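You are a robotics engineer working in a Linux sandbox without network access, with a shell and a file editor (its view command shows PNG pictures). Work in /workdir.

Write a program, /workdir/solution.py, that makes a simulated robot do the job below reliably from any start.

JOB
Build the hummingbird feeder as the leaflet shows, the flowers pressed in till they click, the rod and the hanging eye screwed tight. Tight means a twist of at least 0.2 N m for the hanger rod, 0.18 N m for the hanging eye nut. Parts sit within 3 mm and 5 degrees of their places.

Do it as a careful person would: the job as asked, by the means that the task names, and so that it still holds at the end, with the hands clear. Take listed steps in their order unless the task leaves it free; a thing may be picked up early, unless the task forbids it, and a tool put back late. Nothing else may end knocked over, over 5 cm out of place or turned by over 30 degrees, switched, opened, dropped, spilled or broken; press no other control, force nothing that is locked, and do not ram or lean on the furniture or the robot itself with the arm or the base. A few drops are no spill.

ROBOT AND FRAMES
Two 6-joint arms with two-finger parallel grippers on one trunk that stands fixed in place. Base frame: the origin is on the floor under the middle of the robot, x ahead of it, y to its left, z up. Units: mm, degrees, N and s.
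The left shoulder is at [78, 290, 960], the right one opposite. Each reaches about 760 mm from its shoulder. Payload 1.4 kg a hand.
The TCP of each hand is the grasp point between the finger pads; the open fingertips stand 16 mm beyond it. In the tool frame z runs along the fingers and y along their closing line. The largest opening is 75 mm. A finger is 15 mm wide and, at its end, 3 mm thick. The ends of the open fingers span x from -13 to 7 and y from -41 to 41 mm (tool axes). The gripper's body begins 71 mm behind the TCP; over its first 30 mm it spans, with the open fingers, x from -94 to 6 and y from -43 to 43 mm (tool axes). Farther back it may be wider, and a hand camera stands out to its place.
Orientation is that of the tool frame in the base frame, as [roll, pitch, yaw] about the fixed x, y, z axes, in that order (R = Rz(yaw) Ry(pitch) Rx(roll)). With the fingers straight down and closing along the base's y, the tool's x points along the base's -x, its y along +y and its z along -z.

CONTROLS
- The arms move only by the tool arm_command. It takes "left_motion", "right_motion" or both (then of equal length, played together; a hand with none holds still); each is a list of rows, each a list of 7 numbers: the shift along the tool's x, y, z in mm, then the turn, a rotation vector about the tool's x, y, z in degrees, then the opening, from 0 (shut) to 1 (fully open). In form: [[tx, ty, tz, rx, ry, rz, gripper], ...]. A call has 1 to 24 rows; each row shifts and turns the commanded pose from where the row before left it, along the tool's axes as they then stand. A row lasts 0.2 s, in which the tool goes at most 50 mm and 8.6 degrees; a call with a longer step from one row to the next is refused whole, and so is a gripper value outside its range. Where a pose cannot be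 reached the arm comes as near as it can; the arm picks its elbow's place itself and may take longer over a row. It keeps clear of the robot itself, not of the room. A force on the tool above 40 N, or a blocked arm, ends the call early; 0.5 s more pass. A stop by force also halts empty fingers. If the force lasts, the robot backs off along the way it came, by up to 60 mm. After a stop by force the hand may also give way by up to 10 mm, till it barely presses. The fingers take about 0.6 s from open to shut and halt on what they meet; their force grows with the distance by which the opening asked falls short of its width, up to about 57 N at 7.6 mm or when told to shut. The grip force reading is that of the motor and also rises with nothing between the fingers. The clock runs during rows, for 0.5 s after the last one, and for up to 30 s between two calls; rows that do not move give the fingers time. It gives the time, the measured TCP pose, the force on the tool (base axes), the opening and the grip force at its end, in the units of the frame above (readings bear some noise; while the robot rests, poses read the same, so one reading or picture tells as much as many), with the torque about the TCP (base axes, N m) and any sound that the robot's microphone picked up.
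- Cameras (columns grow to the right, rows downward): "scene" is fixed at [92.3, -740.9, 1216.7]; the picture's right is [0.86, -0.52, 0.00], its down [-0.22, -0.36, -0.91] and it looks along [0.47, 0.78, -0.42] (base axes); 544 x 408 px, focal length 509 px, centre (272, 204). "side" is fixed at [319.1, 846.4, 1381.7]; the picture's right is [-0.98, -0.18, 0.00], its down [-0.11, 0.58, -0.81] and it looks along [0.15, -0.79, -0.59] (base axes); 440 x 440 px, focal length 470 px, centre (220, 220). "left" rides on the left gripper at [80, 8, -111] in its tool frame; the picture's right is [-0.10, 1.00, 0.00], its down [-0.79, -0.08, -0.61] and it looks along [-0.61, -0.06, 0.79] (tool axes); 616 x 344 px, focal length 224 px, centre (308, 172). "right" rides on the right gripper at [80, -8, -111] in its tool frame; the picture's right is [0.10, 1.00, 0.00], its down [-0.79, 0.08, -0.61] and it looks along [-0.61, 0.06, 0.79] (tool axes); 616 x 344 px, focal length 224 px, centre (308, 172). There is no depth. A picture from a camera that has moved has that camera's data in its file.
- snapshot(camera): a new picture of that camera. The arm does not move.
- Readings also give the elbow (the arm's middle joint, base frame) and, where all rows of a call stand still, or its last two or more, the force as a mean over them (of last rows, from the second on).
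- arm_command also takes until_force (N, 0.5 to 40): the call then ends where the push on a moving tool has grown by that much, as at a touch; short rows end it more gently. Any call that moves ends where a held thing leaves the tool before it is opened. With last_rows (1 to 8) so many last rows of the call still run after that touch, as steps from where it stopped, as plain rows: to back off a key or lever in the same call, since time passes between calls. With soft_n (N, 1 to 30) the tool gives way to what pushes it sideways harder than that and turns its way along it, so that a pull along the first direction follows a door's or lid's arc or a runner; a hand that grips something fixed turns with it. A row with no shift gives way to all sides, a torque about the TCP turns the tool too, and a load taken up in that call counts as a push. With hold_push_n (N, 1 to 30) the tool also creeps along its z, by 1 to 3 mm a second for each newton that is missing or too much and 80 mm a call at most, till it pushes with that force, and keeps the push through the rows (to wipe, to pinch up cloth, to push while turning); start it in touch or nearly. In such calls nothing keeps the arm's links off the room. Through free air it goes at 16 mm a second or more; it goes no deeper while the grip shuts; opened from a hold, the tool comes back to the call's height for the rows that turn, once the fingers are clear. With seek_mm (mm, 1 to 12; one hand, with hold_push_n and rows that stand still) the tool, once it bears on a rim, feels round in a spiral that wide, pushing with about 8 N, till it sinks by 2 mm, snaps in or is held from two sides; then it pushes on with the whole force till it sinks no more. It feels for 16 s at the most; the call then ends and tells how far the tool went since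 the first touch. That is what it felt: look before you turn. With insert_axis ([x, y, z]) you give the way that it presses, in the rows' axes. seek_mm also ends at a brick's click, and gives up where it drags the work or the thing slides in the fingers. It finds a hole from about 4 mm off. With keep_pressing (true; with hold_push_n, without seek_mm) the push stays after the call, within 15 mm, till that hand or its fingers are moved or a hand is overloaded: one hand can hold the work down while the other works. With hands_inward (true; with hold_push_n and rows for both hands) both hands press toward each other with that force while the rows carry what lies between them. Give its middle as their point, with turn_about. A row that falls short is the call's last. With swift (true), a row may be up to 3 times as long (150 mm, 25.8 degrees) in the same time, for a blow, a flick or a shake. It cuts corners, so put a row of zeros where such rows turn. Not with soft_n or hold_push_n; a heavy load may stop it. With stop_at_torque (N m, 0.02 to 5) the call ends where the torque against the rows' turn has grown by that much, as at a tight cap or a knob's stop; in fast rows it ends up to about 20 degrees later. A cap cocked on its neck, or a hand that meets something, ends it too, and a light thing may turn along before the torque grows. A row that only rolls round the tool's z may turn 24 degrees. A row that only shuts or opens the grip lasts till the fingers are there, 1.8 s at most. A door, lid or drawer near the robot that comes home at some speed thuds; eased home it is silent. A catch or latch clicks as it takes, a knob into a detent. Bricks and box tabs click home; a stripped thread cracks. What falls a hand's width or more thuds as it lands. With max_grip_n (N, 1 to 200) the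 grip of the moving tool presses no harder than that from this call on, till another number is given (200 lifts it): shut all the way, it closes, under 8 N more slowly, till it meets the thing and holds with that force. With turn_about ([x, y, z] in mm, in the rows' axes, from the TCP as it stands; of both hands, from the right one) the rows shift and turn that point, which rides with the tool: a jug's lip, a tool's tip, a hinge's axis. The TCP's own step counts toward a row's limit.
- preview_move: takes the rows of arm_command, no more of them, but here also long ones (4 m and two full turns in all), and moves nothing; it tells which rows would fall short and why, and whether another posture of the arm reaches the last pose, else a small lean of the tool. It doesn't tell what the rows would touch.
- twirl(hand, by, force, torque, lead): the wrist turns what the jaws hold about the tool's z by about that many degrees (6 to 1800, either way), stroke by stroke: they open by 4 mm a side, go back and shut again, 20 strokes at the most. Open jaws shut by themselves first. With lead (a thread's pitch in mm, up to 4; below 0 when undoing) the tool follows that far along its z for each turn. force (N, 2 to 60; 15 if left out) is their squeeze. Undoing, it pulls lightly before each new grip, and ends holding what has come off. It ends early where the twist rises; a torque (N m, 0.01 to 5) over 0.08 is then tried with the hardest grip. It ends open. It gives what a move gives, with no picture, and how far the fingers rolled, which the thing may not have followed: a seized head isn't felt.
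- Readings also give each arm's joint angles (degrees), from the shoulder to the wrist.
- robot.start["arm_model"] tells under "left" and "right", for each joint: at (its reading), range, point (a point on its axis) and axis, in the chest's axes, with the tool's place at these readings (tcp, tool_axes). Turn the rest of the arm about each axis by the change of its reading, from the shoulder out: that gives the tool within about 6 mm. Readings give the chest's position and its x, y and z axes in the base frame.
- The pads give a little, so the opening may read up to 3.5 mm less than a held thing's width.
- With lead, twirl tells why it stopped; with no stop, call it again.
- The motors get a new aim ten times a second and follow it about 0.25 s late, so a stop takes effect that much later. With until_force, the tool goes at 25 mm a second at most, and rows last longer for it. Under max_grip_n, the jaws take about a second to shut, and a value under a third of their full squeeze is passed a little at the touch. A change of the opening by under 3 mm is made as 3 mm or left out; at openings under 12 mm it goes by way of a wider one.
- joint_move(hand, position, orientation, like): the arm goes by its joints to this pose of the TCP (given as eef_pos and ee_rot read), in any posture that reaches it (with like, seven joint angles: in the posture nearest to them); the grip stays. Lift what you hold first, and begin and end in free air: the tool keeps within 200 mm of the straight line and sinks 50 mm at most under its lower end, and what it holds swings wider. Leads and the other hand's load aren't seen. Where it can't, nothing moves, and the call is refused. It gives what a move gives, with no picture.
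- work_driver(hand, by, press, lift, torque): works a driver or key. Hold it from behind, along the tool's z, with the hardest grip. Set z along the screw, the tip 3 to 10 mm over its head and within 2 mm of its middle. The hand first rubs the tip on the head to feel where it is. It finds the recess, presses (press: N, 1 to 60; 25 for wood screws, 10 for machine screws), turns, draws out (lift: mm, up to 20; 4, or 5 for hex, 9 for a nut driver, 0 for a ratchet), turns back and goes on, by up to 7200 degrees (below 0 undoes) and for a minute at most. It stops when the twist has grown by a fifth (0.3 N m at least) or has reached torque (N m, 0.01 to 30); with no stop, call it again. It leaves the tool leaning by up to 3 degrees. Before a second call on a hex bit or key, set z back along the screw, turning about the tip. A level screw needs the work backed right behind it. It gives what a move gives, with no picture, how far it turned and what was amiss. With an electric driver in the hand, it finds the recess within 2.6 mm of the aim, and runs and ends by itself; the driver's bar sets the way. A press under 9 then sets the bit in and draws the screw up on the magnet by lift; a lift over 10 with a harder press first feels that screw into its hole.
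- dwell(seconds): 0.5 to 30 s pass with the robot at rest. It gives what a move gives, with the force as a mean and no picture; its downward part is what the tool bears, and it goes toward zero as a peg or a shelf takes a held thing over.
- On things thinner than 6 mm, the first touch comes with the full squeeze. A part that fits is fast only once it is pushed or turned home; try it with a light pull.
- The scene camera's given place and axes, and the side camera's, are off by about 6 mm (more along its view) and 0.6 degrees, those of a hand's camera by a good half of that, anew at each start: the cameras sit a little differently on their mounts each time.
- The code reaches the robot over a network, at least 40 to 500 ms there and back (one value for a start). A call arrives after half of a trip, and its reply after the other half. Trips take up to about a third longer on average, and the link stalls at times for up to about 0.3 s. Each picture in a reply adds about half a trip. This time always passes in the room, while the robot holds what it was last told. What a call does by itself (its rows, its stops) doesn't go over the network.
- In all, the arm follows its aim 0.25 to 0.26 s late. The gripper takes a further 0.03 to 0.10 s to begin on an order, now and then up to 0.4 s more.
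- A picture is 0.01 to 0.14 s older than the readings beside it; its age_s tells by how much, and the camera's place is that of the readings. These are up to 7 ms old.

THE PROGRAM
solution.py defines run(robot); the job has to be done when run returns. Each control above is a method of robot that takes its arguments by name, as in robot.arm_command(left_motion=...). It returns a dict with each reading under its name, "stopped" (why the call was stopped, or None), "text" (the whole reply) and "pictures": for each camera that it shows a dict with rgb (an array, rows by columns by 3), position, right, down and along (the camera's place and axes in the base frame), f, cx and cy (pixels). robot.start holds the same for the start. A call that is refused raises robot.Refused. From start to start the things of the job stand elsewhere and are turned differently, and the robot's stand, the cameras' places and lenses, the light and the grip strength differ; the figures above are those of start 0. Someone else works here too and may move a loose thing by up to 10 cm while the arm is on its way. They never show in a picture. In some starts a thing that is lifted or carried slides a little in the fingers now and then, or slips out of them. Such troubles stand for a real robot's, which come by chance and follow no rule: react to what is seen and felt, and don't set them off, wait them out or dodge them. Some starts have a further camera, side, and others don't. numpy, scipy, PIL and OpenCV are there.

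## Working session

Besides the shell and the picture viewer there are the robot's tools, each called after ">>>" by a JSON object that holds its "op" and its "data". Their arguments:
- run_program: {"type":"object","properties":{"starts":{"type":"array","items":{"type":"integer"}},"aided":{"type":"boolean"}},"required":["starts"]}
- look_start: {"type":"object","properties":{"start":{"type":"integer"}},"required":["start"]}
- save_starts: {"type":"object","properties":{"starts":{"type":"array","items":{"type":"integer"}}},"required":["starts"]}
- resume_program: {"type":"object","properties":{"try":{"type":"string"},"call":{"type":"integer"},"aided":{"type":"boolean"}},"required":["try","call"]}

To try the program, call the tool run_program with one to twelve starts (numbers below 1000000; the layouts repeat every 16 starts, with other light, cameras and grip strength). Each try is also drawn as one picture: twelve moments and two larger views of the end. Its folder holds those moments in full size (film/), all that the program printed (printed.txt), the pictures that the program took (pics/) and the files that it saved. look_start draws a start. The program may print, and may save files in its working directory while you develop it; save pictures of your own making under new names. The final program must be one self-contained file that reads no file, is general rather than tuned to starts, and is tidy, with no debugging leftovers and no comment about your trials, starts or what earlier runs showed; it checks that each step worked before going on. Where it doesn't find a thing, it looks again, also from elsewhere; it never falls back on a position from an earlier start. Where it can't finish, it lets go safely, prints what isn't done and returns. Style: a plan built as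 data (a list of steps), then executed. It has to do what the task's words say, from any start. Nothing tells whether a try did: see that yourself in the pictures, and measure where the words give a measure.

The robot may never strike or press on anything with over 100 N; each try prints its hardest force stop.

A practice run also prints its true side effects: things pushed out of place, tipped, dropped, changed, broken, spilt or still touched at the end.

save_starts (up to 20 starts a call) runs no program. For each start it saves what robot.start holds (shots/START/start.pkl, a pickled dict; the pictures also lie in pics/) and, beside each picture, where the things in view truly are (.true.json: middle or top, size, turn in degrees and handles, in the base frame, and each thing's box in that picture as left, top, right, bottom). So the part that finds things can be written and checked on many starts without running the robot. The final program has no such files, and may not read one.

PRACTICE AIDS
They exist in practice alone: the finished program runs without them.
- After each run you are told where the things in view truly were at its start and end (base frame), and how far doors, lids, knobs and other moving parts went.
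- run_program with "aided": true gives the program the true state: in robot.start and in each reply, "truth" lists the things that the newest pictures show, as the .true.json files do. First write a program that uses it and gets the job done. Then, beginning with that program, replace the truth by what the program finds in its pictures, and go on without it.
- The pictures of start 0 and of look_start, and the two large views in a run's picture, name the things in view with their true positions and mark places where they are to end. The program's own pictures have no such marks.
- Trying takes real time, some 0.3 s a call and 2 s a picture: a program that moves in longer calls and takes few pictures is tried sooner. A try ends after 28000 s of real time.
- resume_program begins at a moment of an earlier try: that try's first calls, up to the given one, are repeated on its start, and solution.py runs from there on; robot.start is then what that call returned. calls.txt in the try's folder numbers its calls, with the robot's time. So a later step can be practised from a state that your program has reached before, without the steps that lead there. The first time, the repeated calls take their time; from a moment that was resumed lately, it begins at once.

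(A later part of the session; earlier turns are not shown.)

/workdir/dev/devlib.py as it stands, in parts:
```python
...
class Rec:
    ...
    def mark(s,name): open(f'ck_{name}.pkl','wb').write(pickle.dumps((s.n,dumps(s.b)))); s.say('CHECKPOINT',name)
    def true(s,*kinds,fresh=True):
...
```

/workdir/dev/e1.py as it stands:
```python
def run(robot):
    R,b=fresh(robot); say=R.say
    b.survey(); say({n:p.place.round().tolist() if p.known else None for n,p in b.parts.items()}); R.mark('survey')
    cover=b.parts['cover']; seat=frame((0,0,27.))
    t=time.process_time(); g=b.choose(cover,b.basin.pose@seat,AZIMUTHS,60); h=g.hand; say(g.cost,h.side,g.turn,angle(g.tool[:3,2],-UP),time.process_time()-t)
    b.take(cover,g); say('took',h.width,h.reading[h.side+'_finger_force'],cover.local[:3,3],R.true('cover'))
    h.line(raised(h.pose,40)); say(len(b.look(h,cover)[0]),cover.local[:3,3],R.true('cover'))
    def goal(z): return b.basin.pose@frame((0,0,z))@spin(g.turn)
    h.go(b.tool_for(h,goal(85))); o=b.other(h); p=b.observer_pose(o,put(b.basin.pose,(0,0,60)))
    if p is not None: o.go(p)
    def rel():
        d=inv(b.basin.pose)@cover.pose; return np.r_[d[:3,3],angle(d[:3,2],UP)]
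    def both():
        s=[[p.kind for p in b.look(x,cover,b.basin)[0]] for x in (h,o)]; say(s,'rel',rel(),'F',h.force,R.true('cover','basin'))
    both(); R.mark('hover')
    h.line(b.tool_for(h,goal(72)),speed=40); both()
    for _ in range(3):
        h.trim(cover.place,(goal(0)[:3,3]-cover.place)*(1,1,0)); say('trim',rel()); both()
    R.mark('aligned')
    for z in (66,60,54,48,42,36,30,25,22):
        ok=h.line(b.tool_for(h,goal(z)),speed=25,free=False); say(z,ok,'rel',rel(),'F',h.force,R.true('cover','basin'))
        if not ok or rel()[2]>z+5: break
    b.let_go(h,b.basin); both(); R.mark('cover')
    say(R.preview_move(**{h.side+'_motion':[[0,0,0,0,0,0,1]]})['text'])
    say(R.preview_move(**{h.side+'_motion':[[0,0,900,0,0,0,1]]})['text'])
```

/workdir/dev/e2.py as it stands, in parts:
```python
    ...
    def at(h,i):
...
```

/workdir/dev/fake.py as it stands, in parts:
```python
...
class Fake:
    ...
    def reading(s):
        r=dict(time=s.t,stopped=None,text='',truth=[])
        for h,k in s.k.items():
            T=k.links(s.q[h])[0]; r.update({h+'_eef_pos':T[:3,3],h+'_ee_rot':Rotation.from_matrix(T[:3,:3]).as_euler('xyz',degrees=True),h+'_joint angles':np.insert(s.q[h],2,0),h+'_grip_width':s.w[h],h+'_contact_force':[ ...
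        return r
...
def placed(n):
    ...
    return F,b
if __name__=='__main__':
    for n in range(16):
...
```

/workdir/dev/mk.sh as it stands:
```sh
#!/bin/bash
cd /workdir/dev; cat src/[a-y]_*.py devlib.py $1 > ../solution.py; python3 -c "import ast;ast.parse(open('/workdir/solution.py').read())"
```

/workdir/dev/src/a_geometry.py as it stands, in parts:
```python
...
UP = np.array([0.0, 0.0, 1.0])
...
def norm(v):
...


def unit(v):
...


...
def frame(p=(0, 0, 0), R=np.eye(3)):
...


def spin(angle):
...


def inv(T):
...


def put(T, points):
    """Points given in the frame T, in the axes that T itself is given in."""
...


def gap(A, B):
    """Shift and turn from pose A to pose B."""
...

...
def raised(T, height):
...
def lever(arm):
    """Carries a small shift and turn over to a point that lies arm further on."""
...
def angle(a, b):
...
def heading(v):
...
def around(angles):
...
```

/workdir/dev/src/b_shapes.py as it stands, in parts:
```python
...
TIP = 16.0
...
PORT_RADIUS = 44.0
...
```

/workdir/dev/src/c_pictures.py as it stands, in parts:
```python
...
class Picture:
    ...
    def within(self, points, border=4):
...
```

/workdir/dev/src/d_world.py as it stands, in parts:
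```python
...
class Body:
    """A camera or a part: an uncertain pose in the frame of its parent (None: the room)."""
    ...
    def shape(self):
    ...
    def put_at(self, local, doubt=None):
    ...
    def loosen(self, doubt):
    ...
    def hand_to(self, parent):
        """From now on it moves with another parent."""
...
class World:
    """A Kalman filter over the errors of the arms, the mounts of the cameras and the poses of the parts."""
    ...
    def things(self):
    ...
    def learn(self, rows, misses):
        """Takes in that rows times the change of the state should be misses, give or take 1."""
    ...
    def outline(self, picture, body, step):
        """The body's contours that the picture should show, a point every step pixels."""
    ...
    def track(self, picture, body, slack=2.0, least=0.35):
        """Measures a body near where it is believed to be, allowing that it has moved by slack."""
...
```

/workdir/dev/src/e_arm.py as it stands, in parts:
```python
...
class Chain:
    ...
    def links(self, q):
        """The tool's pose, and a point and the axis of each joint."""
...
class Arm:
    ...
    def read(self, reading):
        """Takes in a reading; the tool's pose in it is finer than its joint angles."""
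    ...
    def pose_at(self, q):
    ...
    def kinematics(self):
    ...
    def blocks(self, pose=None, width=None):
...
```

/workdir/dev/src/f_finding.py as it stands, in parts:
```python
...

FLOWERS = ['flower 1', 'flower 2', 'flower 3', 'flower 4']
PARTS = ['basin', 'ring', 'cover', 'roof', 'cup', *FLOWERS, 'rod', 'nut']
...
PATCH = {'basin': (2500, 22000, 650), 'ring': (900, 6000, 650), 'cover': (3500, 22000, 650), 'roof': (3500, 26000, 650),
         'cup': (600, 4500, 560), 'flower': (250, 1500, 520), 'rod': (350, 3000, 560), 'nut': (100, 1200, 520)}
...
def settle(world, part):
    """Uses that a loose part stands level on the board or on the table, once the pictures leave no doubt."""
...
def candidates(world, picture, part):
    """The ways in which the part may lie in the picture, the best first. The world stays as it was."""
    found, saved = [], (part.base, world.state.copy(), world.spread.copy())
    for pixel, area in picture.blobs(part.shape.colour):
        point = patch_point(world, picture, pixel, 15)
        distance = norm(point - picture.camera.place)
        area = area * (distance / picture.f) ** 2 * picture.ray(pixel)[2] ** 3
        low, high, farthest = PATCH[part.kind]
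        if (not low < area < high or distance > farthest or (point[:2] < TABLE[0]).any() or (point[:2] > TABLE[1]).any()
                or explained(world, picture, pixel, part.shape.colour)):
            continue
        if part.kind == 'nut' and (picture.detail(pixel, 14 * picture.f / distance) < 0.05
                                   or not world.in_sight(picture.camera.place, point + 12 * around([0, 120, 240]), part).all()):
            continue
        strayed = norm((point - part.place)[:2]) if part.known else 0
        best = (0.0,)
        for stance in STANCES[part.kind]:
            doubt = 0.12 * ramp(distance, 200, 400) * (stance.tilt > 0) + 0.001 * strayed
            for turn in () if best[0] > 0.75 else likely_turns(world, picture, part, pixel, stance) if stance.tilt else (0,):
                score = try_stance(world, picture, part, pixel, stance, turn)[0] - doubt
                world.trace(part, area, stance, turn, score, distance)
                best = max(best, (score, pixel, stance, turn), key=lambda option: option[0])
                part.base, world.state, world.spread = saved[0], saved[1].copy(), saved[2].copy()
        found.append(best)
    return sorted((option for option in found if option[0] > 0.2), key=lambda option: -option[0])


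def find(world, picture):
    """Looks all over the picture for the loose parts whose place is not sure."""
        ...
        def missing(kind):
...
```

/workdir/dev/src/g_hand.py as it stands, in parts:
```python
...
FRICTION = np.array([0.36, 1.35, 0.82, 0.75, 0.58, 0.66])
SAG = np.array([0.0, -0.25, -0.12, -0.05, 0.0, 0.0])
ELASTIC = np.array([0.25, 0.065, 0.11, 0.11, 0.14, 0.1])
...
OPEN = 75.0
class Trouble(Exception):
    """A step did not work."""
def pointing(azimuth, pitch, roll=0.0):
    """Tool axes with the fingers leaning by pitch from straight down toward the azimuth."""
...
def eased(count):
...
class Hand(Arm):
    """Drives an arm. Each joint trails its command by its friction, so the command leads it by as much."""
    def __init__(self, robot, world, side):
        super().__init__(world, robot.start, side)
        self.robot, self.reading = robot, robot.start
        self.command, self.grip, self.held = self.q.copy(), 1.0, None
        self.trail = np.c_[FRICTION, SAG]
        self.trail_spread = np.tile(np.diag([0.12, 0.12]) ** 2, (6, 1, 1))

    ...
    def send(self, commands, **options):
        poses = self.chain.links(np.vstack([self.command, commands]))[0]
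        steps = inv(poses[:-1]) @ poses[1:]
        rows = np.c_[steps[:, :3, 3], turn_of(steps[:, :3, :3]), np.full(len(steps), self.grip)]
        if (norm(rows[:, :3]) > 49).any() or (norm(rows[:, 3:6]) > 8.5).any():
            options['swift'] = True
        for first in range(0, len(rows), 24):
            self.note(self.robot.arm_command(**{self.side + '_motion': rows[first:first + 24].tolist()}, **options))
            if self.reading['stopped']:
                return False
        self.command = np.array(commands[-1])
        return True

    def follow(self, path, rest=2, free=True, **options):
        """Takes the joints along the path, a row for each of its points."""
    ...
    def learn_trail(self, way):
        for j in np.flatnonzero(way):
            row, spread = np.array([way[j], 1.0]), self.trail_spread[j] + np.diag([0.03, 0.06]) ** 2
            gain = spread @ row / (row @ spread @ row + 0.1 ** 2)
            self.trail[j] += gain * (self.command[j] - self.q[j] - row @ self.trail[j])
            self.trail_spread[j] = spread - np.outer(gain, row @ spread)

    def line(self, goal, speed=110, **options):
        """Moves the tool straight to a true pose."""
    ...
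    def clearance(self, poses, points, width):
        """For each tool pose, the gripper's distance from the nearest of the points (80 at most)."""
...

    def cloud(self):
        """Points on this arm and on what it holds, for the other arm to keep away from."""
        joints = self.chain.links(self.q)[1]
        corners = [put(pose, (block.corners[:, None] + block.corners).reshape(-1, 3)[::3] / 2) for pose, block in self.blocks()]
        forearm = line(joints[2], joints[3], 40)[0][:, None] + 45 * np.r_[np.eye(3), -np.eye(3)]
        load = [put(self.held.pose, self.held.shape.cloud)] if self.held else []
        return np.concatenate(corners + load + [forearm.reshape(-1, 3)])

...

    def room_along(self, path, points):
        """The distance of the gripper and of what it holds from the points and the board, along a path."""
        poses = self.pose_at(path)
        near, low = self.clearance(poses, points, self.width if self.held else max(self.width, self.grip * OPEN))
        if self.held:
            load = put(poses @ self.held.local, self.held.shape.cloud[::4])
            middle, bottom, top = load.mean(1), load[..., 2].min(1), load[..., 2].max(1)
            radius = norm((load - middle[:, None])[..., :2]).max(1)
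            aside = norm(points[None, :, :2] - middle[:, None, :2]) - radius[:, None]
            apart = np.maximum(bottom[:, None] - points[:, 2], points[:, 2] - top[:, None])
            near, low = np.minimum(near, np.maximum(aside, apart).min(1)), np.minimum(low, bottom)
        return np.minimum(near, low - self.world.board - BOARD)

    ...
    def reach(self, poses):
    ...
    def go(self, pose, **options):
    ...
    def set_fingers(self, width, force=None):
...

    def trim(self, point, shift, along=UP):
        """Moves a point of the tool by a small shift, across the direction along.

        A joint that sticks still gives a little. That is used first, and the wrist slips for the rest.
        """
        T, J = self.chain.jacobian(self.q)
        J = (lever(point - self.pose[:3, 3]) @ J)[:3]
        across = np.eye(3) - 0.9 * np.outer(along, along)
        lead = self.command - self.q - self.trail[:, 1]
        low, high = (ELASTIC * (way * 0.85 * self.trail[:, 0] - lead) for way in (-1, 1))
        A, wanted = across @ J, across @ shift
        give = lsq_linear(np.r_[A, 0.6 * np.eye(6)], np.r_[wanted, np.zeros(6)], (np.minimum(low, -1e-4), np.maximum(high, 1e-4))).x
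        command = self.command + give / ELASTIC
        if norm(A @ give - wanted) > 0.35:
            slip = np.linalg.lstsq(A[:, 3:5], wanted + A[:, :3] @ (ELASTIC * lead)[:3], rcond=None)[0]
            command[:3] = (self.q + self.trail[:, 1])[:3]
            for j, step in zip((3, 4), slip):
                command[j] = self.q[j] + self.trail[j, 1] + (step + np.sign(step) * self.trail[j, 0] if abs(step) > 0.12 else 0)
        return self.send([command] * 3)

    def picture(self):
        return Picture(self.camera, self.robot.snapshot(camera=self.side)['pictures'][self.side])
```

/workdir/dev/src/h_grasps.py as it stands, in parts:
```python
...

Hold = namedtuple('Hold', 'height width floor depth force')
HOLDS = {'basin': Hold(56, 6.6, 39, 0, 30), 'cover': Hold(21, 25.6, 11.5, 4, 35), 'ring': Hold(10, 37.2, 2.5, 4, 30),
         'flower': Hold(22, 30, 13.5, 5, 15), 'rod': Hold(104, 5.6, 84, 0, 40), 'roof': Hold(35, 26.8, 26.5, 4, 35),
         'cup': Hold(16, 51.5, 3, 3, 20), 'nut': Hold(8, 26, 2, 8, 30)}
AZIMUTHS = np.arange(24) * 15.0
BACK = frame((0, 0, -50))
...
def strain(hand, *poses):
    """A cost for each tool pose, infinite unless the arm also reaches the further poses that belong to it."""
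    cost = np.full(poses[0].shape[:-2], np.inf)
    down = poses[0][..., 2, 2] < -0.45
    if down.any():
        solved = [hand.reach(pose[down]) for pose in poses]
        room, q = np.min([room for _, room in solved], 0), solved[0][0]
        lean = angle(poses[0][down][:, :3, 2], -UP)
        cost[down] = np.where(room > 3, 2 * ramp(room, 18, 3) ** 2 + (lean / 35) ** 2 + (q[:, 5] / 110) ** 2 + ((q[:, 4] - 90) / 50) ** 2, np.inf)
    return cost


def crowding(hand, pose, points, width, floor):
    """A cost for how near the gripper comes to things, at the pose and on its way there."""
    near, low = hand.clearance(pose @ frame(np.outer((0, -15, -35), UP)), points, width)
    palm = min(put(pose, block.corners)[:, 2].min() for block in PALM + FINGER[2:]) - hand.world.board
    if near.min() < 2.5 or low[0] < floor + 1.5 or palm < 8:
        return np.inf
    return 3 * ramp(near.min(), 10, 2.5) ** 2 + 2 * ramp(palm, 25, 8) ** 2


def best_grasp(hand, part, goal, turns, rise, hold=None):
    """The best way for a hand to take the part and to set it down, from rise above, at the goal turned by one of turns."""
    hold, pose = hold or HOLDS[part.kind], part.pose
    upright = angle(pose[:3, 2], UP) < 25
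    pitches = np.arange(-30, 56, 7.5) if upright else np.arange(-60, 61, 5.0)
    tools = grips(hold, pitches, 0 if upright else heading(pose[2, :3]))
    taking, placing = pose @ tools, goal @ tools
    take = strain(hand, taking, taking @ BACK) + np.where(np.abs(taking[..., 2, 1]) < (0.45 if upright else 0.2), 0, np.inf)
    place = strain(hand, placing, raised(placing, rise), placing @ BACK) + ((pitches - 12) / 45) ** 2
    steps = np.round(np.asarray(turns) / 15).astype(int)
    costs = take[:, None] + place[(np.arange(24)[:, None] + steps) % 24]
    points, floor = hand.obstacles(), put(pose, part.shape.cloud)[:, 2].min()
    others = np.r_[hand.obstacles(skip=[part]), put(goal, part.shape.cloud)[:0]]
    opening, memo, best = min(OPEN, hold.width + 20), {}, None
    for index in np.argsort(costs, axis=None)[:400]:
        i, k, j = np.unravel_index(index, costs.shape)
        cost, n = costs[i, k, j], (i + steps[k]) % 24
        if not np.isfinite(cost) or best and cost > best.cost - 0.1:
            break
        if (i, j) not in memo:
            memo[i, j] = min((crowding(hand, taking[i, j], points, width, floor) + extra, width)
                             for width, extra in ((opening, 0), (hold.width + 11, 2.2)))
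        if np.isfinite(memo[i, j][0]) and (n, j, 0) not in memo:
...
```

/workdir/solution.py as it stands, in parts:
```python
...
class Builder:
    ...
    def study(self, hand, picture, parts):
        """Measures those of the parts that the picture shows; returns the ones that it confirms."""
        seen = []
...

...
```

```bash
cd /workdir/dev; python3 - <<'E'
p='src/f_finding.py'; s=open(p).read()
s=s.replace("""        best = (0.0,)
        for stance""","""        best = (0.0, pixel, None, 0)
        for stance""").replace("return sorted((option for option in found if option[0] > 0.2), key=lambda option: -option[0])","return found")
s=s.replace('"""The ways in which the part may lie in the picture, the best first. The world stays as it was."""','"""For each patch that may be the part, the way it would lie there. The world stays as it was."""')
open(p,'w').write(s)

p='src/g_hand.py'; s=open(p).read()
s=s.replace("LIFT =","STIFFNESS = np.radians([80, 80, 80, 10, 10, 10])\nLIFT =")
s=s.replace("""        self.trail = np.c_[FRICTION, SAG]
""","""        self.trail, self.adrift = np.c_[FRICTION, SAG], np.zeros(6, bool)
""")
s=s.replace("""            if self.reading['stopped']:
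                return False
""","""            if self.reading['stopped']:
                self.command, self.adrift[:] = self.q + self.trail[:, 1], True
                return False
""")
s=s.replace("""        for j in np.flatnonzero(way):
            row, spread = np.array([way[j], 1.0]), self.trail_spread[j] + np.diag([0.03, 0.06]) ** 2
""","""        \"\"\"Learns how far the joints that moved trail; after a stop, where the command was left.\"\"\"
        for j in np.flatnonzero(way):
            row, spread = np.array([way[j], 1.0]), self.trail_spread[j] + np.diag([0.03, 0.06]) ** 2
            if self.adrift[j]:
                self.command[j], self.adrift[j] = self.q[j] + row @ self.trail[j], False
""")
i=s.index("    def cloud(self)"); j=s.index("    def room_along")
s=s[:i]+'''    def cloud(self, q=None):
        """Points on this arm and on what it holds, for the other arm to keep away from."""
        q = self.q if q is None else q
        joints, tool = self.chain.links(q)[1], self.pose_at(q)
        corners = [put(pose, (block.corners[:, None] + block.corners).reshape(-1, 3)[::3] / 2) for pose, block in self.blocks(tool)]
        forearm = line(joints[2], joints[3], 40)[0][:, None] + 45 * np.r_[np.eye(3), -np.eye(3)]
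        load = [put(tool @ self.held.local, self.held.shape.cloud)] if self.held else []
        return np.concatenate(corners + load + [forearm.reshape(-1, 3)])

    def obstacles(self, skip=(), arms=True):
        clouds = [put(part.pose, part.shape.cloud) for part in self.world.things()
                  if part not in skip and not isinstance(part.parent, Arm)]
        return np.concatenate(clouds + [arm.cloud() for arm in self.world.arms if arms and arm is not self] + [np.zeros((1, 3))])

'''+s[j:]
i=s.index("    def trim("); j=s.index("    def picture")
s=s[:i]+'''    def sway(self, point):
        """How a point of the tool moves for each degree of each joint."""
        return (lever(point - self.pose[:3, 3]) @ self.kinematics()[1])[:3]

    def trim(self, point, target, along):
        """Brings a point of the tool onto the line through the target, to a few tenths of a millimetre.

        A joint that sticks still gives a little. That is used first; for more the wrist has to slip,
        and since it slips no less than half a degree, it backs off before a short step.
        """
        local, across = put(inv(self.pose), point), np.eye(3) - np.outer(along, along)
        for _ in range(5):
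            point = put(self.pose, local)
            A, wanted = across @ self.sway(point), across @ (target - point)
            if norm(wanted) < 0.25:
                return
            lead = self.command - self.q - self.trail[:, 1]
            low, high = (ELASTIC * (way * 0.8 * self.trail[:, 0] - lead) for way in (-1, 1))
            bounds = np.minimum(low, -1e-4), np.maximum(high, 1e-4)
            give = lsq_linear(np.r_[A, 0.6 * np.eye(6)], np.r_[wanted, np.zeros(6)], bounds).x
            if norm(A @ give - wanted) < 0.3:
                self.send([self.command + give / ELASTIC] * 2)
                continue
            step = np.zeros(6)
            step[3:5] = np.linalg.lstsq(A[:, 3:5], wanted + A[:, :3] @ (ELASTIC * lead)[:3], rcond=None)[0]
            way = np.sign(step) * (np.abs(step) > 0.09)
            last = np.where(way != 0, self.q + step + way * self.trail[:, 0], self.q + lead * (np.arange(6) > 2)) + self.trail[:, 1]
            short = way * (np.abs(step) < 0.55)
            first = np.where(short != 0, self.q - short * (0.6 + self.trail[:, 0]) + self.trail[:, 1], last)
            if self.send([first] * 2 * short.any() + [last] * 3):
                self.learn_trail(way * (np.abs(self.command - self.q - self.trail[:, 1]) < self.trail[:, 0] + 0.25))

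    def dip(self, point, depth):
        """Lowers a point of the tool by the shoulder alone, which takes it along a known arc."""
        step = np.eye(6)[1] * -depth / self.sway(point)[2, 1]
        return self.follow(self.q + np.outer((0.6, 1), step), free=False)

    def lead_for(self, point, force, torque=np.zeros(3)):
        """How far the command has to lead the joints to exert a force (N) at a point, and a torque (N m)."""
        return (force @ self.sway(point) / np.radians(1000) + torque @ self.kinematics()[1][3:]) / STIFFNESS

'''+s[j:]
open(p,'w').write(s)

p='src/h_grasps.py'; s=open(p).read()
s=s.replace("'height width floor depth force')","'height width floor depth force every', defaults=[15])").replace("Hold(22, 30, 13.5, 5, 15)","Hold(22, 30.5, 13.5, 5, 15, 60)").replace("'rod': Hold(104, 5.6, 84, 0, 40)","'rod': Hold(78, 23.4, 55, 4, 40)")
s=s.replace("""    pitches = np.arange(-30, 56, 7.5) if upright else np.arange(-60, 61, 5.0)""","""    pitches = np.arange(-30, 56, 7.5) if upright else np.arange(-100, 101, 7.5)""")
s=s.replace("""    place = strain(""","""    take[AZIMUTHS % (hold.every if upright else 180) > 0] = np.inf
    place = strain(""")
s=s.replace("""    points, floor = hand.obstacles(), put(pose, part.shape.cloud)[:, 2].min()
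    others = np.r_[hand.obstacles(skip=[part]), put(goal, part.shape.cloud)[:0]]
""","""    others, floor = hand.obstacles(skip=[part], arms=False), put(pose, part.shape.cloud)[:, 2].min()
    own = put(pose, part.shape.cloud[norm(part.shape.cloud[:, :2]) > hold.width / 2 + 3])
""")
s=s.replace("crowding(hand, taking[i, j], points, width, floor) + extra","crowding(hand, taking[i, j], others, width, floor, own) + extra")
s=s.replace("def crowding(hand, pose, points, width, floor):","def crowding(hand, pose, points, width, floor, own=()):")
s=s.replace("    if near.min() < 2.5 or low[0]","    if len(own) and hand.clearance(pose[None], own, width)[0][0] < 1 or near.min() < 2.5 or low[0]")
s=s.replace("down = poses[0][..., 2, 2] < -0.45","down = poses[0][..., 2, 2] < 0.1")
open(p,'w').write(s)
E
cat > src/i_builder.py <<'E'


# ---------------------------------------------------------------- looking

LOOKOUTS = [('left', 330, 370, 1000, 5, 0), ('left', 470, 300, 975, 0, 12), ('right', 330, -270, 1000, 0, 0),
            ('right', 470, -200, 975, 8, 12), ('left', 450, 140, 970, -15, 12), ('right', 420, -60, 970, 20, 12),
            ('left', 320, 150, 995, -15, -3), ('right', 460, -380, 970, -8, 12), ('left', 440, 460, 970, 15, 12),
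            ('right', 300, -80, 995, 20, -3)]
ASIDE = {'left': (250, 420, 990), 'right': (250, -380, 990)}


class Looker:
    """Keeps track of the parts."""

    def __init__(self, robot):
        self.robot, self.world = robot, World()
        self.left, self.right = self.hands = [Hand(robot, self.world, side) for side in ('left', 'right')]
        self.parts = self.world.parts
        for name in PARTS:
            self.parts[name] = Body(self.world, None, np.eye(4), np.zeros(6), name.split()[0])
        self.basin = self.parts['basin']

    def other(self, hand):
        return self.right if hand is self.left else self.left

    def study(self, picture, parts):
        """Measures those of the parts that the picture shows; returns the ones that it confirms."""
        seen = []
        for part in parts:
            if part.known and self.world.track(picture, part, 3.0 if part.parent is None else 1.5):
                settle(self.world, part)
                seen.append(part)
        return seen

    def landmarks(self, picture):
        """The parts on the table that the picture shows, the largest first."""
        eye = picture.camera.pose
        near = [part for part in self.world.things() if not isinstance(part.parent, Arm)
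                and picture.within(put(inv(eye), part.place)) and norm(part.place - eye[:3, 3]) < PATCH[part.kind][2] - 40]
        return sorted(near, key=lambda part: norm(part.place - eye[:3, 3]) / part.shape.size)

    def overview(self, hand, picture=None, afresh=None):
        """Checks all that a picture shows against what is believed, and looks for what is missing."""
        picture = picture or hand.picture()
        if hand.width > 40 and not hand.held:
            self.world.track(picture, hand)
        for part in self.landmarks(picture):
            if part is not afresh and self.study(picture, [part]):
                part.sure = True
            elif part.parent is None and not self.carries(part) and self.world.outline(picture, part, 8)[1] > 0.7:
                part.sure = False
        if afresh:
            afresh.sure = False
        find(self.world, picture)

    def carries(self, part):
        return any(other.parent is part for other in self.world.things())

    def look(self, hand, *parts):
        return self.study(hand.picture(), parts)

    def make_room(self, hand, *poses):
        """Sends the other hand aside if it is in the way of this one at any of the tool poses."""
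        other = self.other(hand)
        points = np.concatenate([hand.cloud(hand.reach(pose)[0]) for pose in poses])
        if other.clearance(other.pose[None], points, other.width)[0][0] < 45:
            other.go(frame(ASIDE[other.side], pointing(0, 0)), speed=80)

    def move(self, hand, pose, **options):
        self.make_room(hand, pose)
        return hand.go(pose, **options)

    def lookout(self, side, x, y, z, azimuth, pitch):
        hand = getattr(self, side)
        hand.grip = 1.0
        self.move(hand, frame((x, y, z), pointing(azimuth, pitch)), speed=80)
        self.overview(hand)

    def survey(self):
        for count, lookout in enumerate(LOOKOUTS):
            if count >= 4 and all(part.sure for part in self.parts.values() if part.shape.radius > 20):
                break
            self.lookout(*lookout)

    def view_pose(self, hand, point, distances, pitches, points):
        """A pose from which this hand's camera sees the point, with the gripper clear of the points."""
        azimuth = heading(point - hand.chain.points[0])
        for distance in distances:
            for pitch in pitches:
                for turn in (0, 15, -15, 35, -35):
                    R = pointing(azimuth + turn, pitch)
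                    sight = R @ hand.camera.local[:3, :3] @ unit(np.array([0, -0.42, 1]))
                    pose = frame(point - distance * sight - R @ hand.camera.local[:3, 3], R)
                    if hand.reach(pose)[1] > 4:
                        near, low = hand.clearance(pose[None], points, OPEN)
                        if near[0] > 50 and low[0] > self.world.board + 40:
                            return pose

    def inspect(self, point, part):
        """Looks for the part at a point, from close by."""
        for hand in sorted(self.hands, key=lambda hand: norm(point - hand.chain.points[0])):
            pose = self.view_pose(hand, point, (230, 270, 320, 380), (10, 22, 35, 0), hand.obstacles(arms=False))
            if pose is not None and not hand.held:
                hand.grip = 1.0
                self.move(hand, pose, speed=80)
                self.overview(hand, afresh=part)
                return part.sure
        return False

    def locate(self, part):
        """Finds a loose part: where it was last seen, else at whatever looked like it, else from the lookouts."""
        if part.known and self.inspect(part.place, part):
            return
        checked, part.sure = [], False
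        for lookout in [None] + LOOKOUTS:
            if lookout:
                self.lookout(*lookout)
            leads = sorted((lead for lead in self.world.leads if lead[1] == part.kind), key=lambda lead: -lead[0])
            self.world.leads = [lead for lead in self.world.leads if lead[1] != part.kind]
            fresh = [point for _, _, point in leads if all(norm(point - old) > 60 for old in checked)]
            for point in [part.place] if part.sure else fresh[:2]:
                if part.sure or all(norm(point - old) > 60 for old in checked):
                    checked.append(point)
                    if self.inspect(point, part) and (norm(part.place - point) < 60 or self.inspect(part.place, part)):
                        return
        raise Trouble('the %s is nowhere to be seen' % part.kind)

    def watch(self, hand, point, *poses):
        """Puts the other hand where its camera sees the point from the side, clear of this hand's poses."""
        other = self.other(hand)
        points = np.concatenate([other.obstacles()] + [hand.cloud(hand.reach(pose)[0]) for pose in poses])
        pose = self.view_pose(other, point, (220, 260, 310, 370), (45, 35, 25), points)
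        if pose is None:
            self.make_room(hand, *poses)
        elif norm(gap(other.pose, pose)[:3]) > 25:
            other.go(pose, speed=80)
E
cat > src/j_fitting.py <<'E'


# ---------------------------------------------------------------- fitting parts

Seat = namedtuple('Seat', 'on height mouth aim clear turns')
SEATS = {'cover': Seat('basin', 29.0, 18.5, 20.5, 55, AZIMUTHS), 'ring': Seat('cover', 9.0, 18.8, 0, 45, AZIMUTHS[::6]),
         'flower': Seat('cover', -2.0, 11.0, 0, 30, AZIMUTHS), 'rod': Seat('basin', 56.8, 11.2, 0, 30, AZIMUTHS),
         'roof': Seat('rod', 50.0, 58.0, 30, 100, AZIMUTHS), 'cup': Seat('roof', 43.2, 45, 0, 60, AZIMUTHS),
         'nut': Seat('cup', 27.7, 12, 0, 30, AZIMUTHS)}
SEARCH = 0.7 * np.r_[np.zeros((2, 3)), around([0, 180, 90, 270]), 1.8 * around([45, 225, 135, 315])]


class Fitter(Looker):
    """Takes parts and puts them on their seats."""

    def seat_pose(self, part, port=None):
        seat = SEATS[part.kind]
        return self.parts[seat.on].pose @ frame(seat.height * UP + (0 if port is None else PORT_RADIUS * around(90.0 * port)))

    def choose(self, part, goal, turns, rise):
        found = [best_grasp(hand, part, goal, turns, rise) for hand in self.hands]
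        return min((grasp for grasp in found if grasp), key=lambda grasp: grasp.cost, default=None)

    def take(self, part, grasp):
        hand, hold = grasp.hand, HOLDS[part.kind]
        hand.grip = grasp.opening / OPEN
        self.make_room(hand, part.pose @ grasp.tool)
        self.move(hand, part.pose @ grasp.tool @ BACK)
        for back in (18, 0):
            if not self.look(hand, part) and back:
                part.sure = False
                raise Trouble('the %s is not where it was' % part.kind)
            hand.line(part.pose @ grasp.tool @ frame((0, 0, -back)), speed=70)
        for _ in range(2):
            if norm(gap(hand.pose, part.pose @ grasp.tool)[:3]) > 1.8:
                hand.line(part.pose @ grasp.tool, speed=40)
        self.grasp(hand, part, hold.force)
        hand.line(raised(hand.pose, 30))
        self.look(hand, part)

    def grasp(self, hand, part, force):
        """Shuts the fingers on a round part, which centres it between them."""
        hold = HOLDS[part.kind]
        hand.set_fingers(0, force)
        if abs(hand.width - hold.width + 1) > 4:
            raise Trouble('the fingers missed the %s' % part.kind)
        part.hand_to(hand)
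        hand.held, part.level, part.fitted = part, False, False
        part.loosen([0.7, 3, 0.7, 4, 1.5, 0.5])
        local, rows = part.local, np.zeros((2, len(self.world.state)))
        rows[0, part.at] = lever(local[:3, 2] * hold.height)[1] / 0.4
        rows[1, part.at[3:]] = np.cross(local[:3, 2], (0, 1, 0)) / 1.5
        self.world.learn(rows, -np.array([put(local, hold.height * UP)[1] / 0.4, np.degrees(local[1, 2]) / 1.5]))

    def let_go(self, hand, parent=None, by=11):
        part = hand.held
        part.hand_to(parent)
        hand.held, part.fitted = None, parent is not None
        part.loosen([0.7, 0.7, 1, 0.7, 0.7, 1])
        hand.set_fingers(min(OPEN, hand.width + by))

    def measure(self, hand, *parts):
        """Both cameras look at the parts and at what they go onto."""
        built = [part for part in self.world.things() if part.fitted and part.kind != 'flower' and part not in parts]
        return [self.look(eye, *built[:3], self.basin, *parts) for eye in (hand, self.other(hand))]

    def insert(self, hand, turn, port=None):
        """Brings the held part over its seat and starts it in."""
        part = hand.held
        seat = SEATS[part.kind]

        def goal(height):
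            return self.seat_pose(part, port) @ frame(height * UP) @ spin(turn)

        def tool(height):
            return goal(height) @ inv(part.local)

        def height():
            return put(inv(goal(0)), put(part.pose, seat.aim * UP))[2] - seat.aim

        self.watch(hand, put(goal(seat.mouth), seat.aim * UP), tool(seat.clear), tool(0))
        self.move(hand, tool(seat.clear))
        self.measure(hand, part)
        if seat.clear - seat.mouth > 25:
            hand.line(tool(seat.clear - 8))
        for offset in SEARCH:
            for _ in range(3):
                if not 1.2 < height() - seat.mouth < 5.5 or norm(gap(hand.pose, tool(height()))[:3]) > 5:
                    hand.line(tool(seat.mouth + 3.5), speed=45)
            for _ in range(4):
                self.measure(hand, part)
                point, target = put(part.pose, seat.aim * UP), put(goal(seat.mouth - 0.3), seat.aim * UP) + offset
                along = unit(hand.sway(point)[:, 1])
                self.trace('aim', height() - seat.mouth, np.cross(along, np.cross(target - point, along)))
                if norm(np.cross(target - point, along)) < 0.45:
                    break
                hand.trim(point, target, along)
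            hand.dip(put(part.pose, seat.aim * UP), height() - seat.mouth + 5)
            self.trace('dipped', height() - seat.mouth, hand.force)
            if height() < seat.mouth - 2:
                break
            hand.line(tool(seat.mouth + 6), speed=45)
        else:
            raise Trouble('the %s does not go in' % part.kind)
        return tool, height

    def lower(self, hand, tool, height):
        """Lowers the part that has been started, in short steps, till it rests on something."""
        while height() > 0.8:
            before = height()
            hand.line(tool(max(before - 11, -2.5)), speed=40, free=False)
            self.trace('lower', height(), hand.force)
            if before - height() < 2.5:
                break

    def trace(self, *what):
        pass


Builder = Fitter
E
cat > /tmp/a.py <<'E'
from fake import *
for n in range(16):
    F,b=placed(n); o=[]; t0=time.time()
    def fit(p,pose): p.put_at(pose,[1]*6)
    for name,port in (('cover',None),('ring',None),*[(f,i) for i,f in enumerate(FLOWERS)],('rod',None),('roof',None),('cup',None),('nut',None)):
        p=b.parts[name]; s=SEATS[p.kind]; goal=b.seat_pose(p,port); g=b.choose(p,goal,s.turns,s.clear)
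        o.append(f'{name[:3]} {g.hand.side[0]}{g.cost:.0f} {angle(g.tool[:3,2],-UP):.0f}' if g else name[:3]+' ---'); fit(p,goal)
    print(n,'|'.join(o),round(time.time()-t0,1))
E
python3 - < /tmp/a.py
```

```text
0 cov l1 23|rin l6 38|flo l5 30|flo l3 15|flo r4 23|flo l6 38|rod r3 38|roo l4 38|cup l3 38|nut r9 73 8.9
1 cov l0 0|rin l3 0|flo l3 15|flo l3 8|flo l3 15|flo l4 23|rod l3 38|roo l3 30|cup l1 23|nut --- 12.8
2 cov l0 0|rin l6 38|flo l3 15|flo l3 8|flo l4 23|flo l3 15|rod r4 45|roo l2 23|cup l0 15|nut l8 48 10.3
3 cov l0 8|rin r4 23|flo l6 25|flo l3 8|flo l3 15|flo ---|rod r1 23|roo l3 30|cup r2 30|nut r8 58 9.6
4 cov l0 0|rin l3 15|flo l4 23|flo l3 15|flo l3 0|flo l4 8|rod r4 45|roo l3 30|cup l3 38|nut r11 88 13.8
5 cov l0 0|rin l4 23|flo l8 0|flo l4 23|flo l3 15|flo l3 8|rod l3 38|roo l1 15|cup l0 15|nut --- 11.7
6 cov l1 23|rin r6 38|flo l3 15|flo l3 15|flo l4 30|flo l4 23|rod r3 38|roo l5 45|cup l2 30|nut r10 80 7.8
7 cov l0 8|rin r4 23|flo l3 23|flo l7 23|flo ---|flo l5 15|rod r2 30|roo l3 30|cup ---|nut r9 65 12.2
8 cov l0 0|rin l6 38|flo l4 23|flo l4 23|flo l3 15|flo l3 8|rod r4 45|roo l3 30|cup l2 8|nut --- 12.2
9 cov l0 8|rin r4 23|flo r6 38|flo l3 15|flo l3 15|flo r7 45|rod r2 30|roo l4 38|cup l3 15|nut --- 12.2
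10 cov l0 0|rin l3 15|flo l4 23|flo l5 30|flo l3 15|flo l4 23|rod l4 45|roo l3 30|cup l4 38|nut --- 10.0
11 cov l0 8|rin l5 38|flo l4 23|flo l4 23|flo l4 23|flo l8 25|rod r4 45|roo l2 23|cup l0 15|nut --- 7.9
12 cov l0 0|rin l3 15|flo l3 15|flo l4 15|flo l4 23|flo l3 8|rod l4 45|roo l5 45|cup l3 38|nut --- 9.9
13 cov l0 8|rin r5 38|flo l5 30|flo l4 15|flo l5 30|flo l4 23|rod r2 30|roo l3 30|cup l1 23|nut --- 7.5
14 cov l0 15|rin r3 8|flo l3 23|flo l3 15|flo l3 15|flo l6 38|rod r0 15|roo l4 38|cup ---|nut r10 48 9.7
15 cov l0 8|rin l4 23|flo l5 30|flo l4 23|flo l4 30|flo l4 23|rod l4 45|roo l4 38|cup l1 15|nut l14 88 7.7
```

```bash
cd /workdir/dev; cat > src/k_screwing.py <<'E'


# ---------------------------------------------------------------- screwing

SWEEP = np.arange(-180, 180, 7.5)


def sweep(hand, centre, tool, points):
    """The widest range of turns about the centre's axis, from left to right, through which the hand can take a tool pose."""
    poses = centre @ spin(SWEEP) @ tool
    q, room = hand.reach(poses)
    free = (room > 6) & (hand.clearance(poses, points, 45)[0] > 6)
    linked = free & np.roll(free, 1) & (np.abs(q - np.roll(q, 1, 0)).max(1) < 16)
    runs = [next(k for k in range(len(SWEEP) + 1) if k == len(SWEEP) or not linked[i - k]) for i in range(len(SWEEP))]
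    first = int(np.argmax(runs))
    return SWEEP[first], SWEEP[first] - 7.5 * runs[first]


def swing(hand, centre, tool, start, end, pace, sink=0.0, **options):
    """Takes the tool about the centre's axis from one turn to another, pace degrees a row at most."""
    share = eased(int(1.5 * abs(end - start) / pace) + 2)[:, 0]
    return hand.follow(hand.reach(raised(centre @ spin(start + share * (end - start)) @ tool, -sink * share))[0], **options)
E
sed -i '/^Builder = Fitter/d' src/j_fitting.py; cat >> devlib.py <<'E'
def fmt(x): return np.round(x,1).tolist() if isinstance(x,(np.ndarray,float,np.floating)) else x
def _tr(s,*a): s.robot.say('   ',*map(fmt,a))
Fitter.trace=_tr
if 'Builder' not in globals(): Builder=Fitter
def rel(b,p):
    d=inv(b.basin.pose)@p.pose; return np.round(np.r_[d[:3,3],angle(d[:3,2],UP),heading(p.pose[:3,0])],1).tolist()
E
cat > e3.py <<'E'
import traceback
def put_on(R,b,name,port=None,release=True):
    say=R.say; p=b.parts[name]; s=SEATS[p.kind]
    if p.shape.radius<30 or not p.sure: b.locate(p)
    g=b.choose(p,b.seat_pose(p,port),s.turns,s.clear); h=g.hand; say(name,h.side,'cost',round(g.cost,1),'pitch',round(angle(g.tool[:3,2],-UP)))
    b.take(p,g); say('took',h.width,h.reading[h.side+'_finger_force'],p.local[:3,3])
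    tool,height=b.insert(h,g.turn,port); b.lower(h,tool,height); say('lowered',rel(b,p),R.true(p.kind,'basin'))
    if release:
        b.let_go(h,b.basin); h.line(h.pose@BACK); p.put_at(inv(b.basin.pose)@b.seat_pose(p,port)@spin(g.turn),[1,1,3,2,2,3]); s=b.measure(h,p); say('released',[[x.kind for x in y] for y in s],rel(b,p),R.true(p.kind,'basin'))
    return h,g
def press(R,b,h,point,forces):
    say=R.say; h.grip=0; best=None
    for pitch in (0,10,20,30,40):
        T=frame(point,pointing(heading(point-h.chain.points[0]),pitch))@frame((0,0,-TIP))
        if h.reach(raised(T,30))[1]>8: break
    h.go(raised(T,25)); b.measure(h); h.line(raised(T,4),speed=40); h.line(raised(T,4),speed=40); h.line(raised(T,-3),speed=30,free=False); q0=h.q.copy(); tip=put(h.pose,TIP*UP); say('touch pitch',pitch,tip-point,h.force)
    for F in forces:
        h.send([q0+SAG+h.lead_for(tip,-F*UP)]*4); say('press',F,'tip',put(h.pose,TIP*UP)-point,'F',h.force,'lag',np.round(h.command-h.q-SAG,2).tolist(),'dq',np.round(h.q-q0,2).tolist(),h.reading[h.side+'_ft_torque'])
    say([k for k in h.reading if not k.startswith(('left','right'))],[k for k in h.reading if k.startswith(h.side)])
    h.line(raised(T,30))
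def run(robot):
    R,b=fresh(robot); say=R.say
    try:
        b.survey(); say({n:p.place.round().tolist() if p.known else None for n,p in b.parts.items()}); R.mark('survey')
        put_on(R,b,'cover'); R.mark('cover')
        put_on(R,b,'ring'); R.mark('ring')
        h,g=put_on(R,b,'flower 1',0); R.mark('flower'); f=b.parts['flower 1']
        press(R,b,h,put(f.pose,23*UP),(5,10,15,20,25,30)); b.measure(h,f); say('pressed',rel(b,f),R.true('flower','basin')); R.mark('pressed')
        h,g=put_on(R,b,'rod',release=False); R.mark('rod'); rod=b.parts['rod']; b.measure(h,rod); say(rel(b,rod))
        C=frame(np.r_[b.basin.place[:2],rod.place[2]]); tool=inv(C)@b.seat_pose(rod)@frame((0,0,rel(b,rod)[2]-56.8))@spin(g.turn)@inv(rod.local)
        a,e=sweep(h,C,tool,h.obstacles(skip=[rod])); k=360*np.round((a+e)/720); a-=k; e-=k; say('sweep',a,e); at=0
        for i in range(4):
            swing(h,C,tool,at,e,12,1.0,free=False); b.measure(h,rod); say('stroke',at-e,rel(b,rod),'F',h.force,h.reading[h.side+'_ft_torque'],'lag',np.round(h.command-h.q-SAG,1).tolist(),R.true('rod','basin','cover'))
            b.let_go(h,b.basin,9); say('open',R.true('rod')); swing(h,C,tool,e,a,18); b.measure(h,rod); say('back',rel(b,rod),R.true('rod')); b.grasp(h,rod,30); at=a
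        R.mark('turned')
    except Exception: say(traceback.format_exc())
E
./mk.sh e3.py
```

```text
(no output)
```

>>> {"op": "run_program", "data": {"starts": [3,4], "aided": true}}

```text
start 3: the program ran to its end; ended at 44 s after 27 calls; force stops 0; side effects: feeder cover is still touched; picture: runs/012_start3/film.png
truly, at the start (base frame, mm): nectar basin middle [475.0, 63.0, 778.0], turned 177.0 degrees; feeder cover middle [448.0, 320.0, 758.0], turned -80.0 degrees; perch ring middle [468.0, -230.0, 752.0], turned -102.0 degrees; feeder rain roof middle [657.0, 137.0, 766.0], turned 72.0 degrees; ant moat cup middle [621.0, -136.0, 758.0], turned 76.0 degrees; hanger rod middle [508.0, -370.0, 813.0], turned -90.0 degrees; hanging eye nut middle [375.0, -401.0, 756.0], turned 124.0 degrees; flower port middle [355.0, 175.0, 743.0], turned -131.0 degrees; flower port middle [380.0, -62.0, 756.0], turned 59.0 degrees; flower port middle [468.0, 200.0, 756.0], turned -90.0 degrees; flower port middle [675.0, 1.0, 756.0], turned -12.0 degrees; feeder parts board middle [538.0, 20.0, 744.0], turned -90.0 degrees
truly, at the end (base frame, mm): nectar basin middle [475.0, 63.0, 778.0], turned 177.0 degrees; feeder cover middle [473.0, 65.0, 821.0], turned -106.0 degrees; perch ring middle [468.0, -230.0, 752.0], turned -102.0 degrees; feeder rain roof middle [657.0, 137.0, 766.0], turned 72.0 degrees; ant moat cup middle [621.0, -136.0, 758.0], turned 76.0 degrees; hanger rod middle [508.0, -370.0, 813.0], turned -90.0 degrees; hanging eye nut middle [375.0, -401.0, 756.0], turned 124.0 degrees; flower port middle [355.0, 175.0, 743.0], turned -131.0 degrees; flower port middle [380.0, -62.0, 756.0], turned 59.0 degrees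; flower port middle [468.0, 200.0, 756.0], turned -90.0 degrees; flower port middle [675.0, 1.0, 756.0], turned -12.0 degrees; feeder parts board middle [538.0, 20.0, 744.0], turned -90.0 degrees

start 4: the program ran to its end; ended at 40 s after 26 calls; force stops 0; side effects: feeder cover is still touched; picture: runs/012_start4/film.png
truly, at the start (base frame, mm): nectar basin middle [478.0, 170.0, 778.0], turned -90.0 degrees; feeder cover middle [448.0, 470.0, 758.0], turned -80.0 degrees; perch ring middle [430.0, -46.0, 752.0], turned -19.0 degrees; feeder rain roof middle [660.0, 364.0, 766.0], turned 128.0 degrees; ant moat cup middle [620.0, 45.0, 758.0], turned 103.0 degrees; hanger rod middle [508.0, -220.0, 813.0], turned -90.0 degrees; hanging eye nut middle [536.0, -270.0, 747.0], turned 136.0 degrees; flower port middle [635.0, 189.0, 756.0], turned 5.0 degrees; flower port middle [358.0, 98.0, 747.0], turned 104.0 degrees; flower port middle [377.0, 278.0, 756.0], turned -4.0 degrees; flower port middle [468.0, 290.0, 756.0], turned -90.0 degrees
truly, at the end (base frame, mm): nectar basin middle [478.0, 170.0, 778.0], turned -90.0 degrees; feeder cover middle [477.0, 169.0, 821.0], turned -120.0 degrees; perch ring middle [430.0, -46.0, 752.0], turned -19.0 degrees; feeder rain roof middle [660.0, 364.0, 766.0], turned 128.0 degrees; ant moat cup middle [620.0, 45.0, 758.0], turned 103.0 degrees; hanger rod middle [508.0, -220.0, 813.0], turned -90.0 degrees; hanging eye nut middle [536.0, -270.0, 747.0], turned 136.0 degrees; flower port middle [635.0, 189.0, 756.0], turned 5.0 degrees; flower port middle [358.0, 98.0, 747.0], turned 104.0 degrees; flower port middle [377.0, 278.0, 756.0], turned -4.0 degrees; flower port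 middle [468.0, 290.0, 756.0], turned -90.0 degrees; feeder parts board middle [538.0, 170.0, 744.0], turned -90.0 degrees
```

```bash
cd /workdir/runs; cut -c1-250 012_start3/log.txt
```

```text
[8 13] {'basin': [473.0, 66.0, 742.0], 'ring': [469.0, -229.0, 742.0], 'cover': [442.0, 323.0, 742.0], 'roof': [654.0, 142.0, 742.0], 'cup': [621.0, -133.0, 742.0], 'flower 1': [463.0, 203.0, 744.0], 'flower 2': [357.0, 177.0, 742.0], 'flower 3': [37
[8 13] CHECKPOINT survey
[8 13] cover left cost 0.1 pitch 8
[17 28] took 25.1 33.7 [ 1.4 -0.1 28.8]
[27 43]     aim 15.8 [6.2, -4.7, -2.4]
[27 43] Traceback (most recent call last):
  File "solution.py", line 1553, in run
    put_on(R,b,'cover'); R.mark('cover')
    ~~~~~~^^^^^^^^^^^^^
  File "solution.py", line 1535, in put_on
    tool,height=b.insert(h,g.turn,port); b.lower(h,tool,height); say('lowered',rel(b,p),R.true(p.kind,'basin'))
                ~~~~~~~~^^^^^^^^^^^^^^^
  File "solution.py", line 1437, in insert
    hand.trim(point, target, along)
    ~~~~~~~~~^^^^^^^^^^^^^^^^^^^^^^
  File "solution.py", line 1119, in trim
    if self.send([first] * 2 * short.any() + [last] * 3):
                 ~~~~~~~~~~~~^~~~~~~~~~~~~
TypeError: can't multiply sequence by non-int of type 'numpy.bool'
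```

```bash
cd /workdir/dev; python3 - <<'E'
p='src/g_hand.py'; s=open(p).read()
s=s.replace("[first] * 2 * short.any() + [last] * 3","[first] * (2 if short.any() else 0) + [last] * 3")
open(p,'w').write(s)
p='src/j_fitting.py'; s=open(p).read()
s=s.replace("Seat('basin', 29.0, 18.5, 20.5, 55, AZIMUTHS)","Seat('basin', 29.0, 34.0, 5, 55, AZIMUTHS)")
i=s.index("    def insert("); j=s.index("    def trace")
s=s[:i]+'''    def insert(self, hand, turn, port=None):
        """Brings the held part over its seat, starts it in and lowers it as far as it goes."""
        part = hand.held
        seat = SEATS[part.kind]

        def goal(height):
            return self.seat_pose(part, port) @ frame(height * UP) @ spin(turn)

        def tool(height):
            return goal(height) @ inv(part.local)

        def height():
            return put(inv(goal(0)), put(part.pose, seat.aim * UP))[2] - seat.aim

        def start_in(mouth, offset):
            for _ in range(3):
                if not 1.0 < height() - mouth < 5.5 or norm(gap(hand.pose, tool(height()))[:3]) > 5:
                    hand.line(tool(mouth + 3.5), speed=45)
            for last in (False, False, False, True):
                self.measure(hand, part)
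                point, target = put(part.pose, seat.aim * UP), put(goal(mouth - 0.3), seat.aim * UP) + offset
                along = unit(hand.sway(point)[:, 1])
                self.trace('aim', height() - mouth, np.cross(along, np.cross(target - point, along)))
                if last or norm(np.cross(target - point, along)) < 0.5:
                    break
                hand.trim(point, target, along)
            hand.dip(point, height() - mouth + 5)
            self.trace('dipped', height() - mouth, hand.force)
            return height() < mouth - 2

        self.watch(hand, put(goal(seat.mouth), seat.aim * UP), tool(seat.clear), tool(0))
        self.move(hand, tool(seat.clear))
        self.measure(hand, part)
        mouth = seat.mouth
        for offset in SEARCH:
            if start_in(mouth, offset):
                before = np.inf
                while seat.rest + 0.8 < height() < before - 2.5:
                    before = height()
                    hand.line(tool(max(before - 11, seat.rest - 3)), speed=40, free=False)
                    self.trace('lower', height(), hand.force)
                if height() < seat.rest + 3:
                    return
                mouth = height()
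        raise Trouble('the %s does not go in' % part.kind)

'''+s[j:]
s=s.replace("'on height mouth aim clear turns')","'on height mouth aim clear turns rest', defaults=[0])").replace("Seat('cover', -2.0, 11.0, 0, 30, AZIMUTHS)","Seat('cover', -2.0, 11.0, 0, 30, AZIMUTHS, 4)").replace("Seat('basin', 56.8, 11.2, 0, 30, AZIMUTHS)","Seat('basin', 56.8, 11.2, 0, 30, AZIMUTHS, 7)")
open(p,'w').write(s)
p='e3.py'; s=open(p).read()
s=s.replace("tool,height=b.insert(h,g.turn,port); b.lower(h,tool,height); say(","""
    try: b.insert(h,g.turn,port)
    except Trouble as e: say('TROUBLE',e)
    say(""").replace("p.local[:3,3])\n    \n","p.local[:3,3])\n")
s=s.replace("SEARCH","SEARCH")
open(p,'w').write(s)
p='fake.py'; s=open(p).read()
s=s[:s.index("if __name__")]+'''def dry(n,path,show=False):
    """runs an experiment on the kinematic fake, without pictures"""
    import core,os
    F,b=placed(n); os.chdir('/tmp'); g=vars(core); exec(open('/workdir/dev/'+path).read(),g)
    R=Rec(F); R.b=b; b.robot=R
    for h in b.hands: h.robot=R
    for p in b.parts.values(): p.sure=True
    K=type(b); K.study=lambda s,pic,parts:[p for p in parts if p.known]; K.overview=lambda s,h,picture=None,afresh=None:None
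    sf=Hand.set_fingers
    def set_fingers(s,w,force=None):
        if w==0:
            p=min(b.world.things(),key=lambda p:norm(put(p.pose,HOLDS[p.kind].height*UP)-s.pose[:3,3])); w=HOLDS[p.kind].width-1
        return sf(s,w,force)
    Hand.set_fingers=set_fingers; g['fresh']=lambda robot:(R,b); g['resume']=lambda robot,path:(R,b); g['run'](F); Hand.set_fingers=sf
    t=open('/tmp/log.txt').read(); print(t if show else t[-900:] if 'Traceback' in t else f'{n} ok {F.t:.0f}s')
if __name__=='__main__':
    for n in sys.argv[2:]: dry(int(n),sys.argv[1],len(sys.argv)==3 and n.startswith('0'))
'''
open(p,'w').write(s)
E
sed -i 's/^SEARCH = .*/SEARCH = 0.7 * np.r_[np.zeros((2, 3)), around([0, 180, 90, 270])]/' src/j_fitting.py; python3 fake.py e3.py 3 4; grep -E "sweep|TROUB" /tmp/log.txt; ./mk.sh e3.py
```

```text
3 ok 255s
-120.0] 
[50 59] CHECKPOINT cover
[50 59] ring left cost 3.2 pitch 8
[59 73] took 36.2 0 [-0.18  0.   19.54]
[65 78]     aim 4.2 [0.6, -0.0, -0.2]
[72 86]     aim 4.1 [-0.0, 0.5, 0.1]
[73 88]     dipped -5.0 [0, 0, 0]
[74 89]     lower 3.1 [0, 0, 0]
[75 91]     lower -2.7 [0, 0, 0]
[76 91] lowered [0.1, 0.5, 35.3, 0.1, -30.3] 
[81 94] released [['cover', 'basin', 'ring'], ['cover', 'basin', 'ring']] [0.0, 0.0, 38.0, 0.0, -30.0] 
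[81 94] CHECKPOINT ring
[82 98] flower 1 left cost 4.0 pitch 23
[88 105] Traceback (most recent call last):
  File "<string>", line 29, in run
  File "<string>", line 6, in put_on
  File "/workdir/dev/src/j_fitting.py", line 38, in take
    hand.line(raised(hand.pose, 30))
    ~~~~~~~~~^^^^^^^^^^^^^^^^^^^^^^^
  File "/workdir/dev/src/g_hand.py", line 93, in line
    raise Trouble('the %s arm does not reach' % self.side)
core.Trouble: the left arm does not reach
```

```bash
cd /workdir/dev; sed -i 's/strain(hand, taking, taking @ BACK)/strain(hand, taking, raised(taking, 35), taking @ BACK)/' src/h_grasps.py; python3 fake.py e3.py 3 4; grep -E "sweep|TROUB" /tmp/log.txt; ./mk.sh e3.py
```

```text
3 ok 255s
4 ok 233s
[168 195] sweep 37.5 -30.0
```

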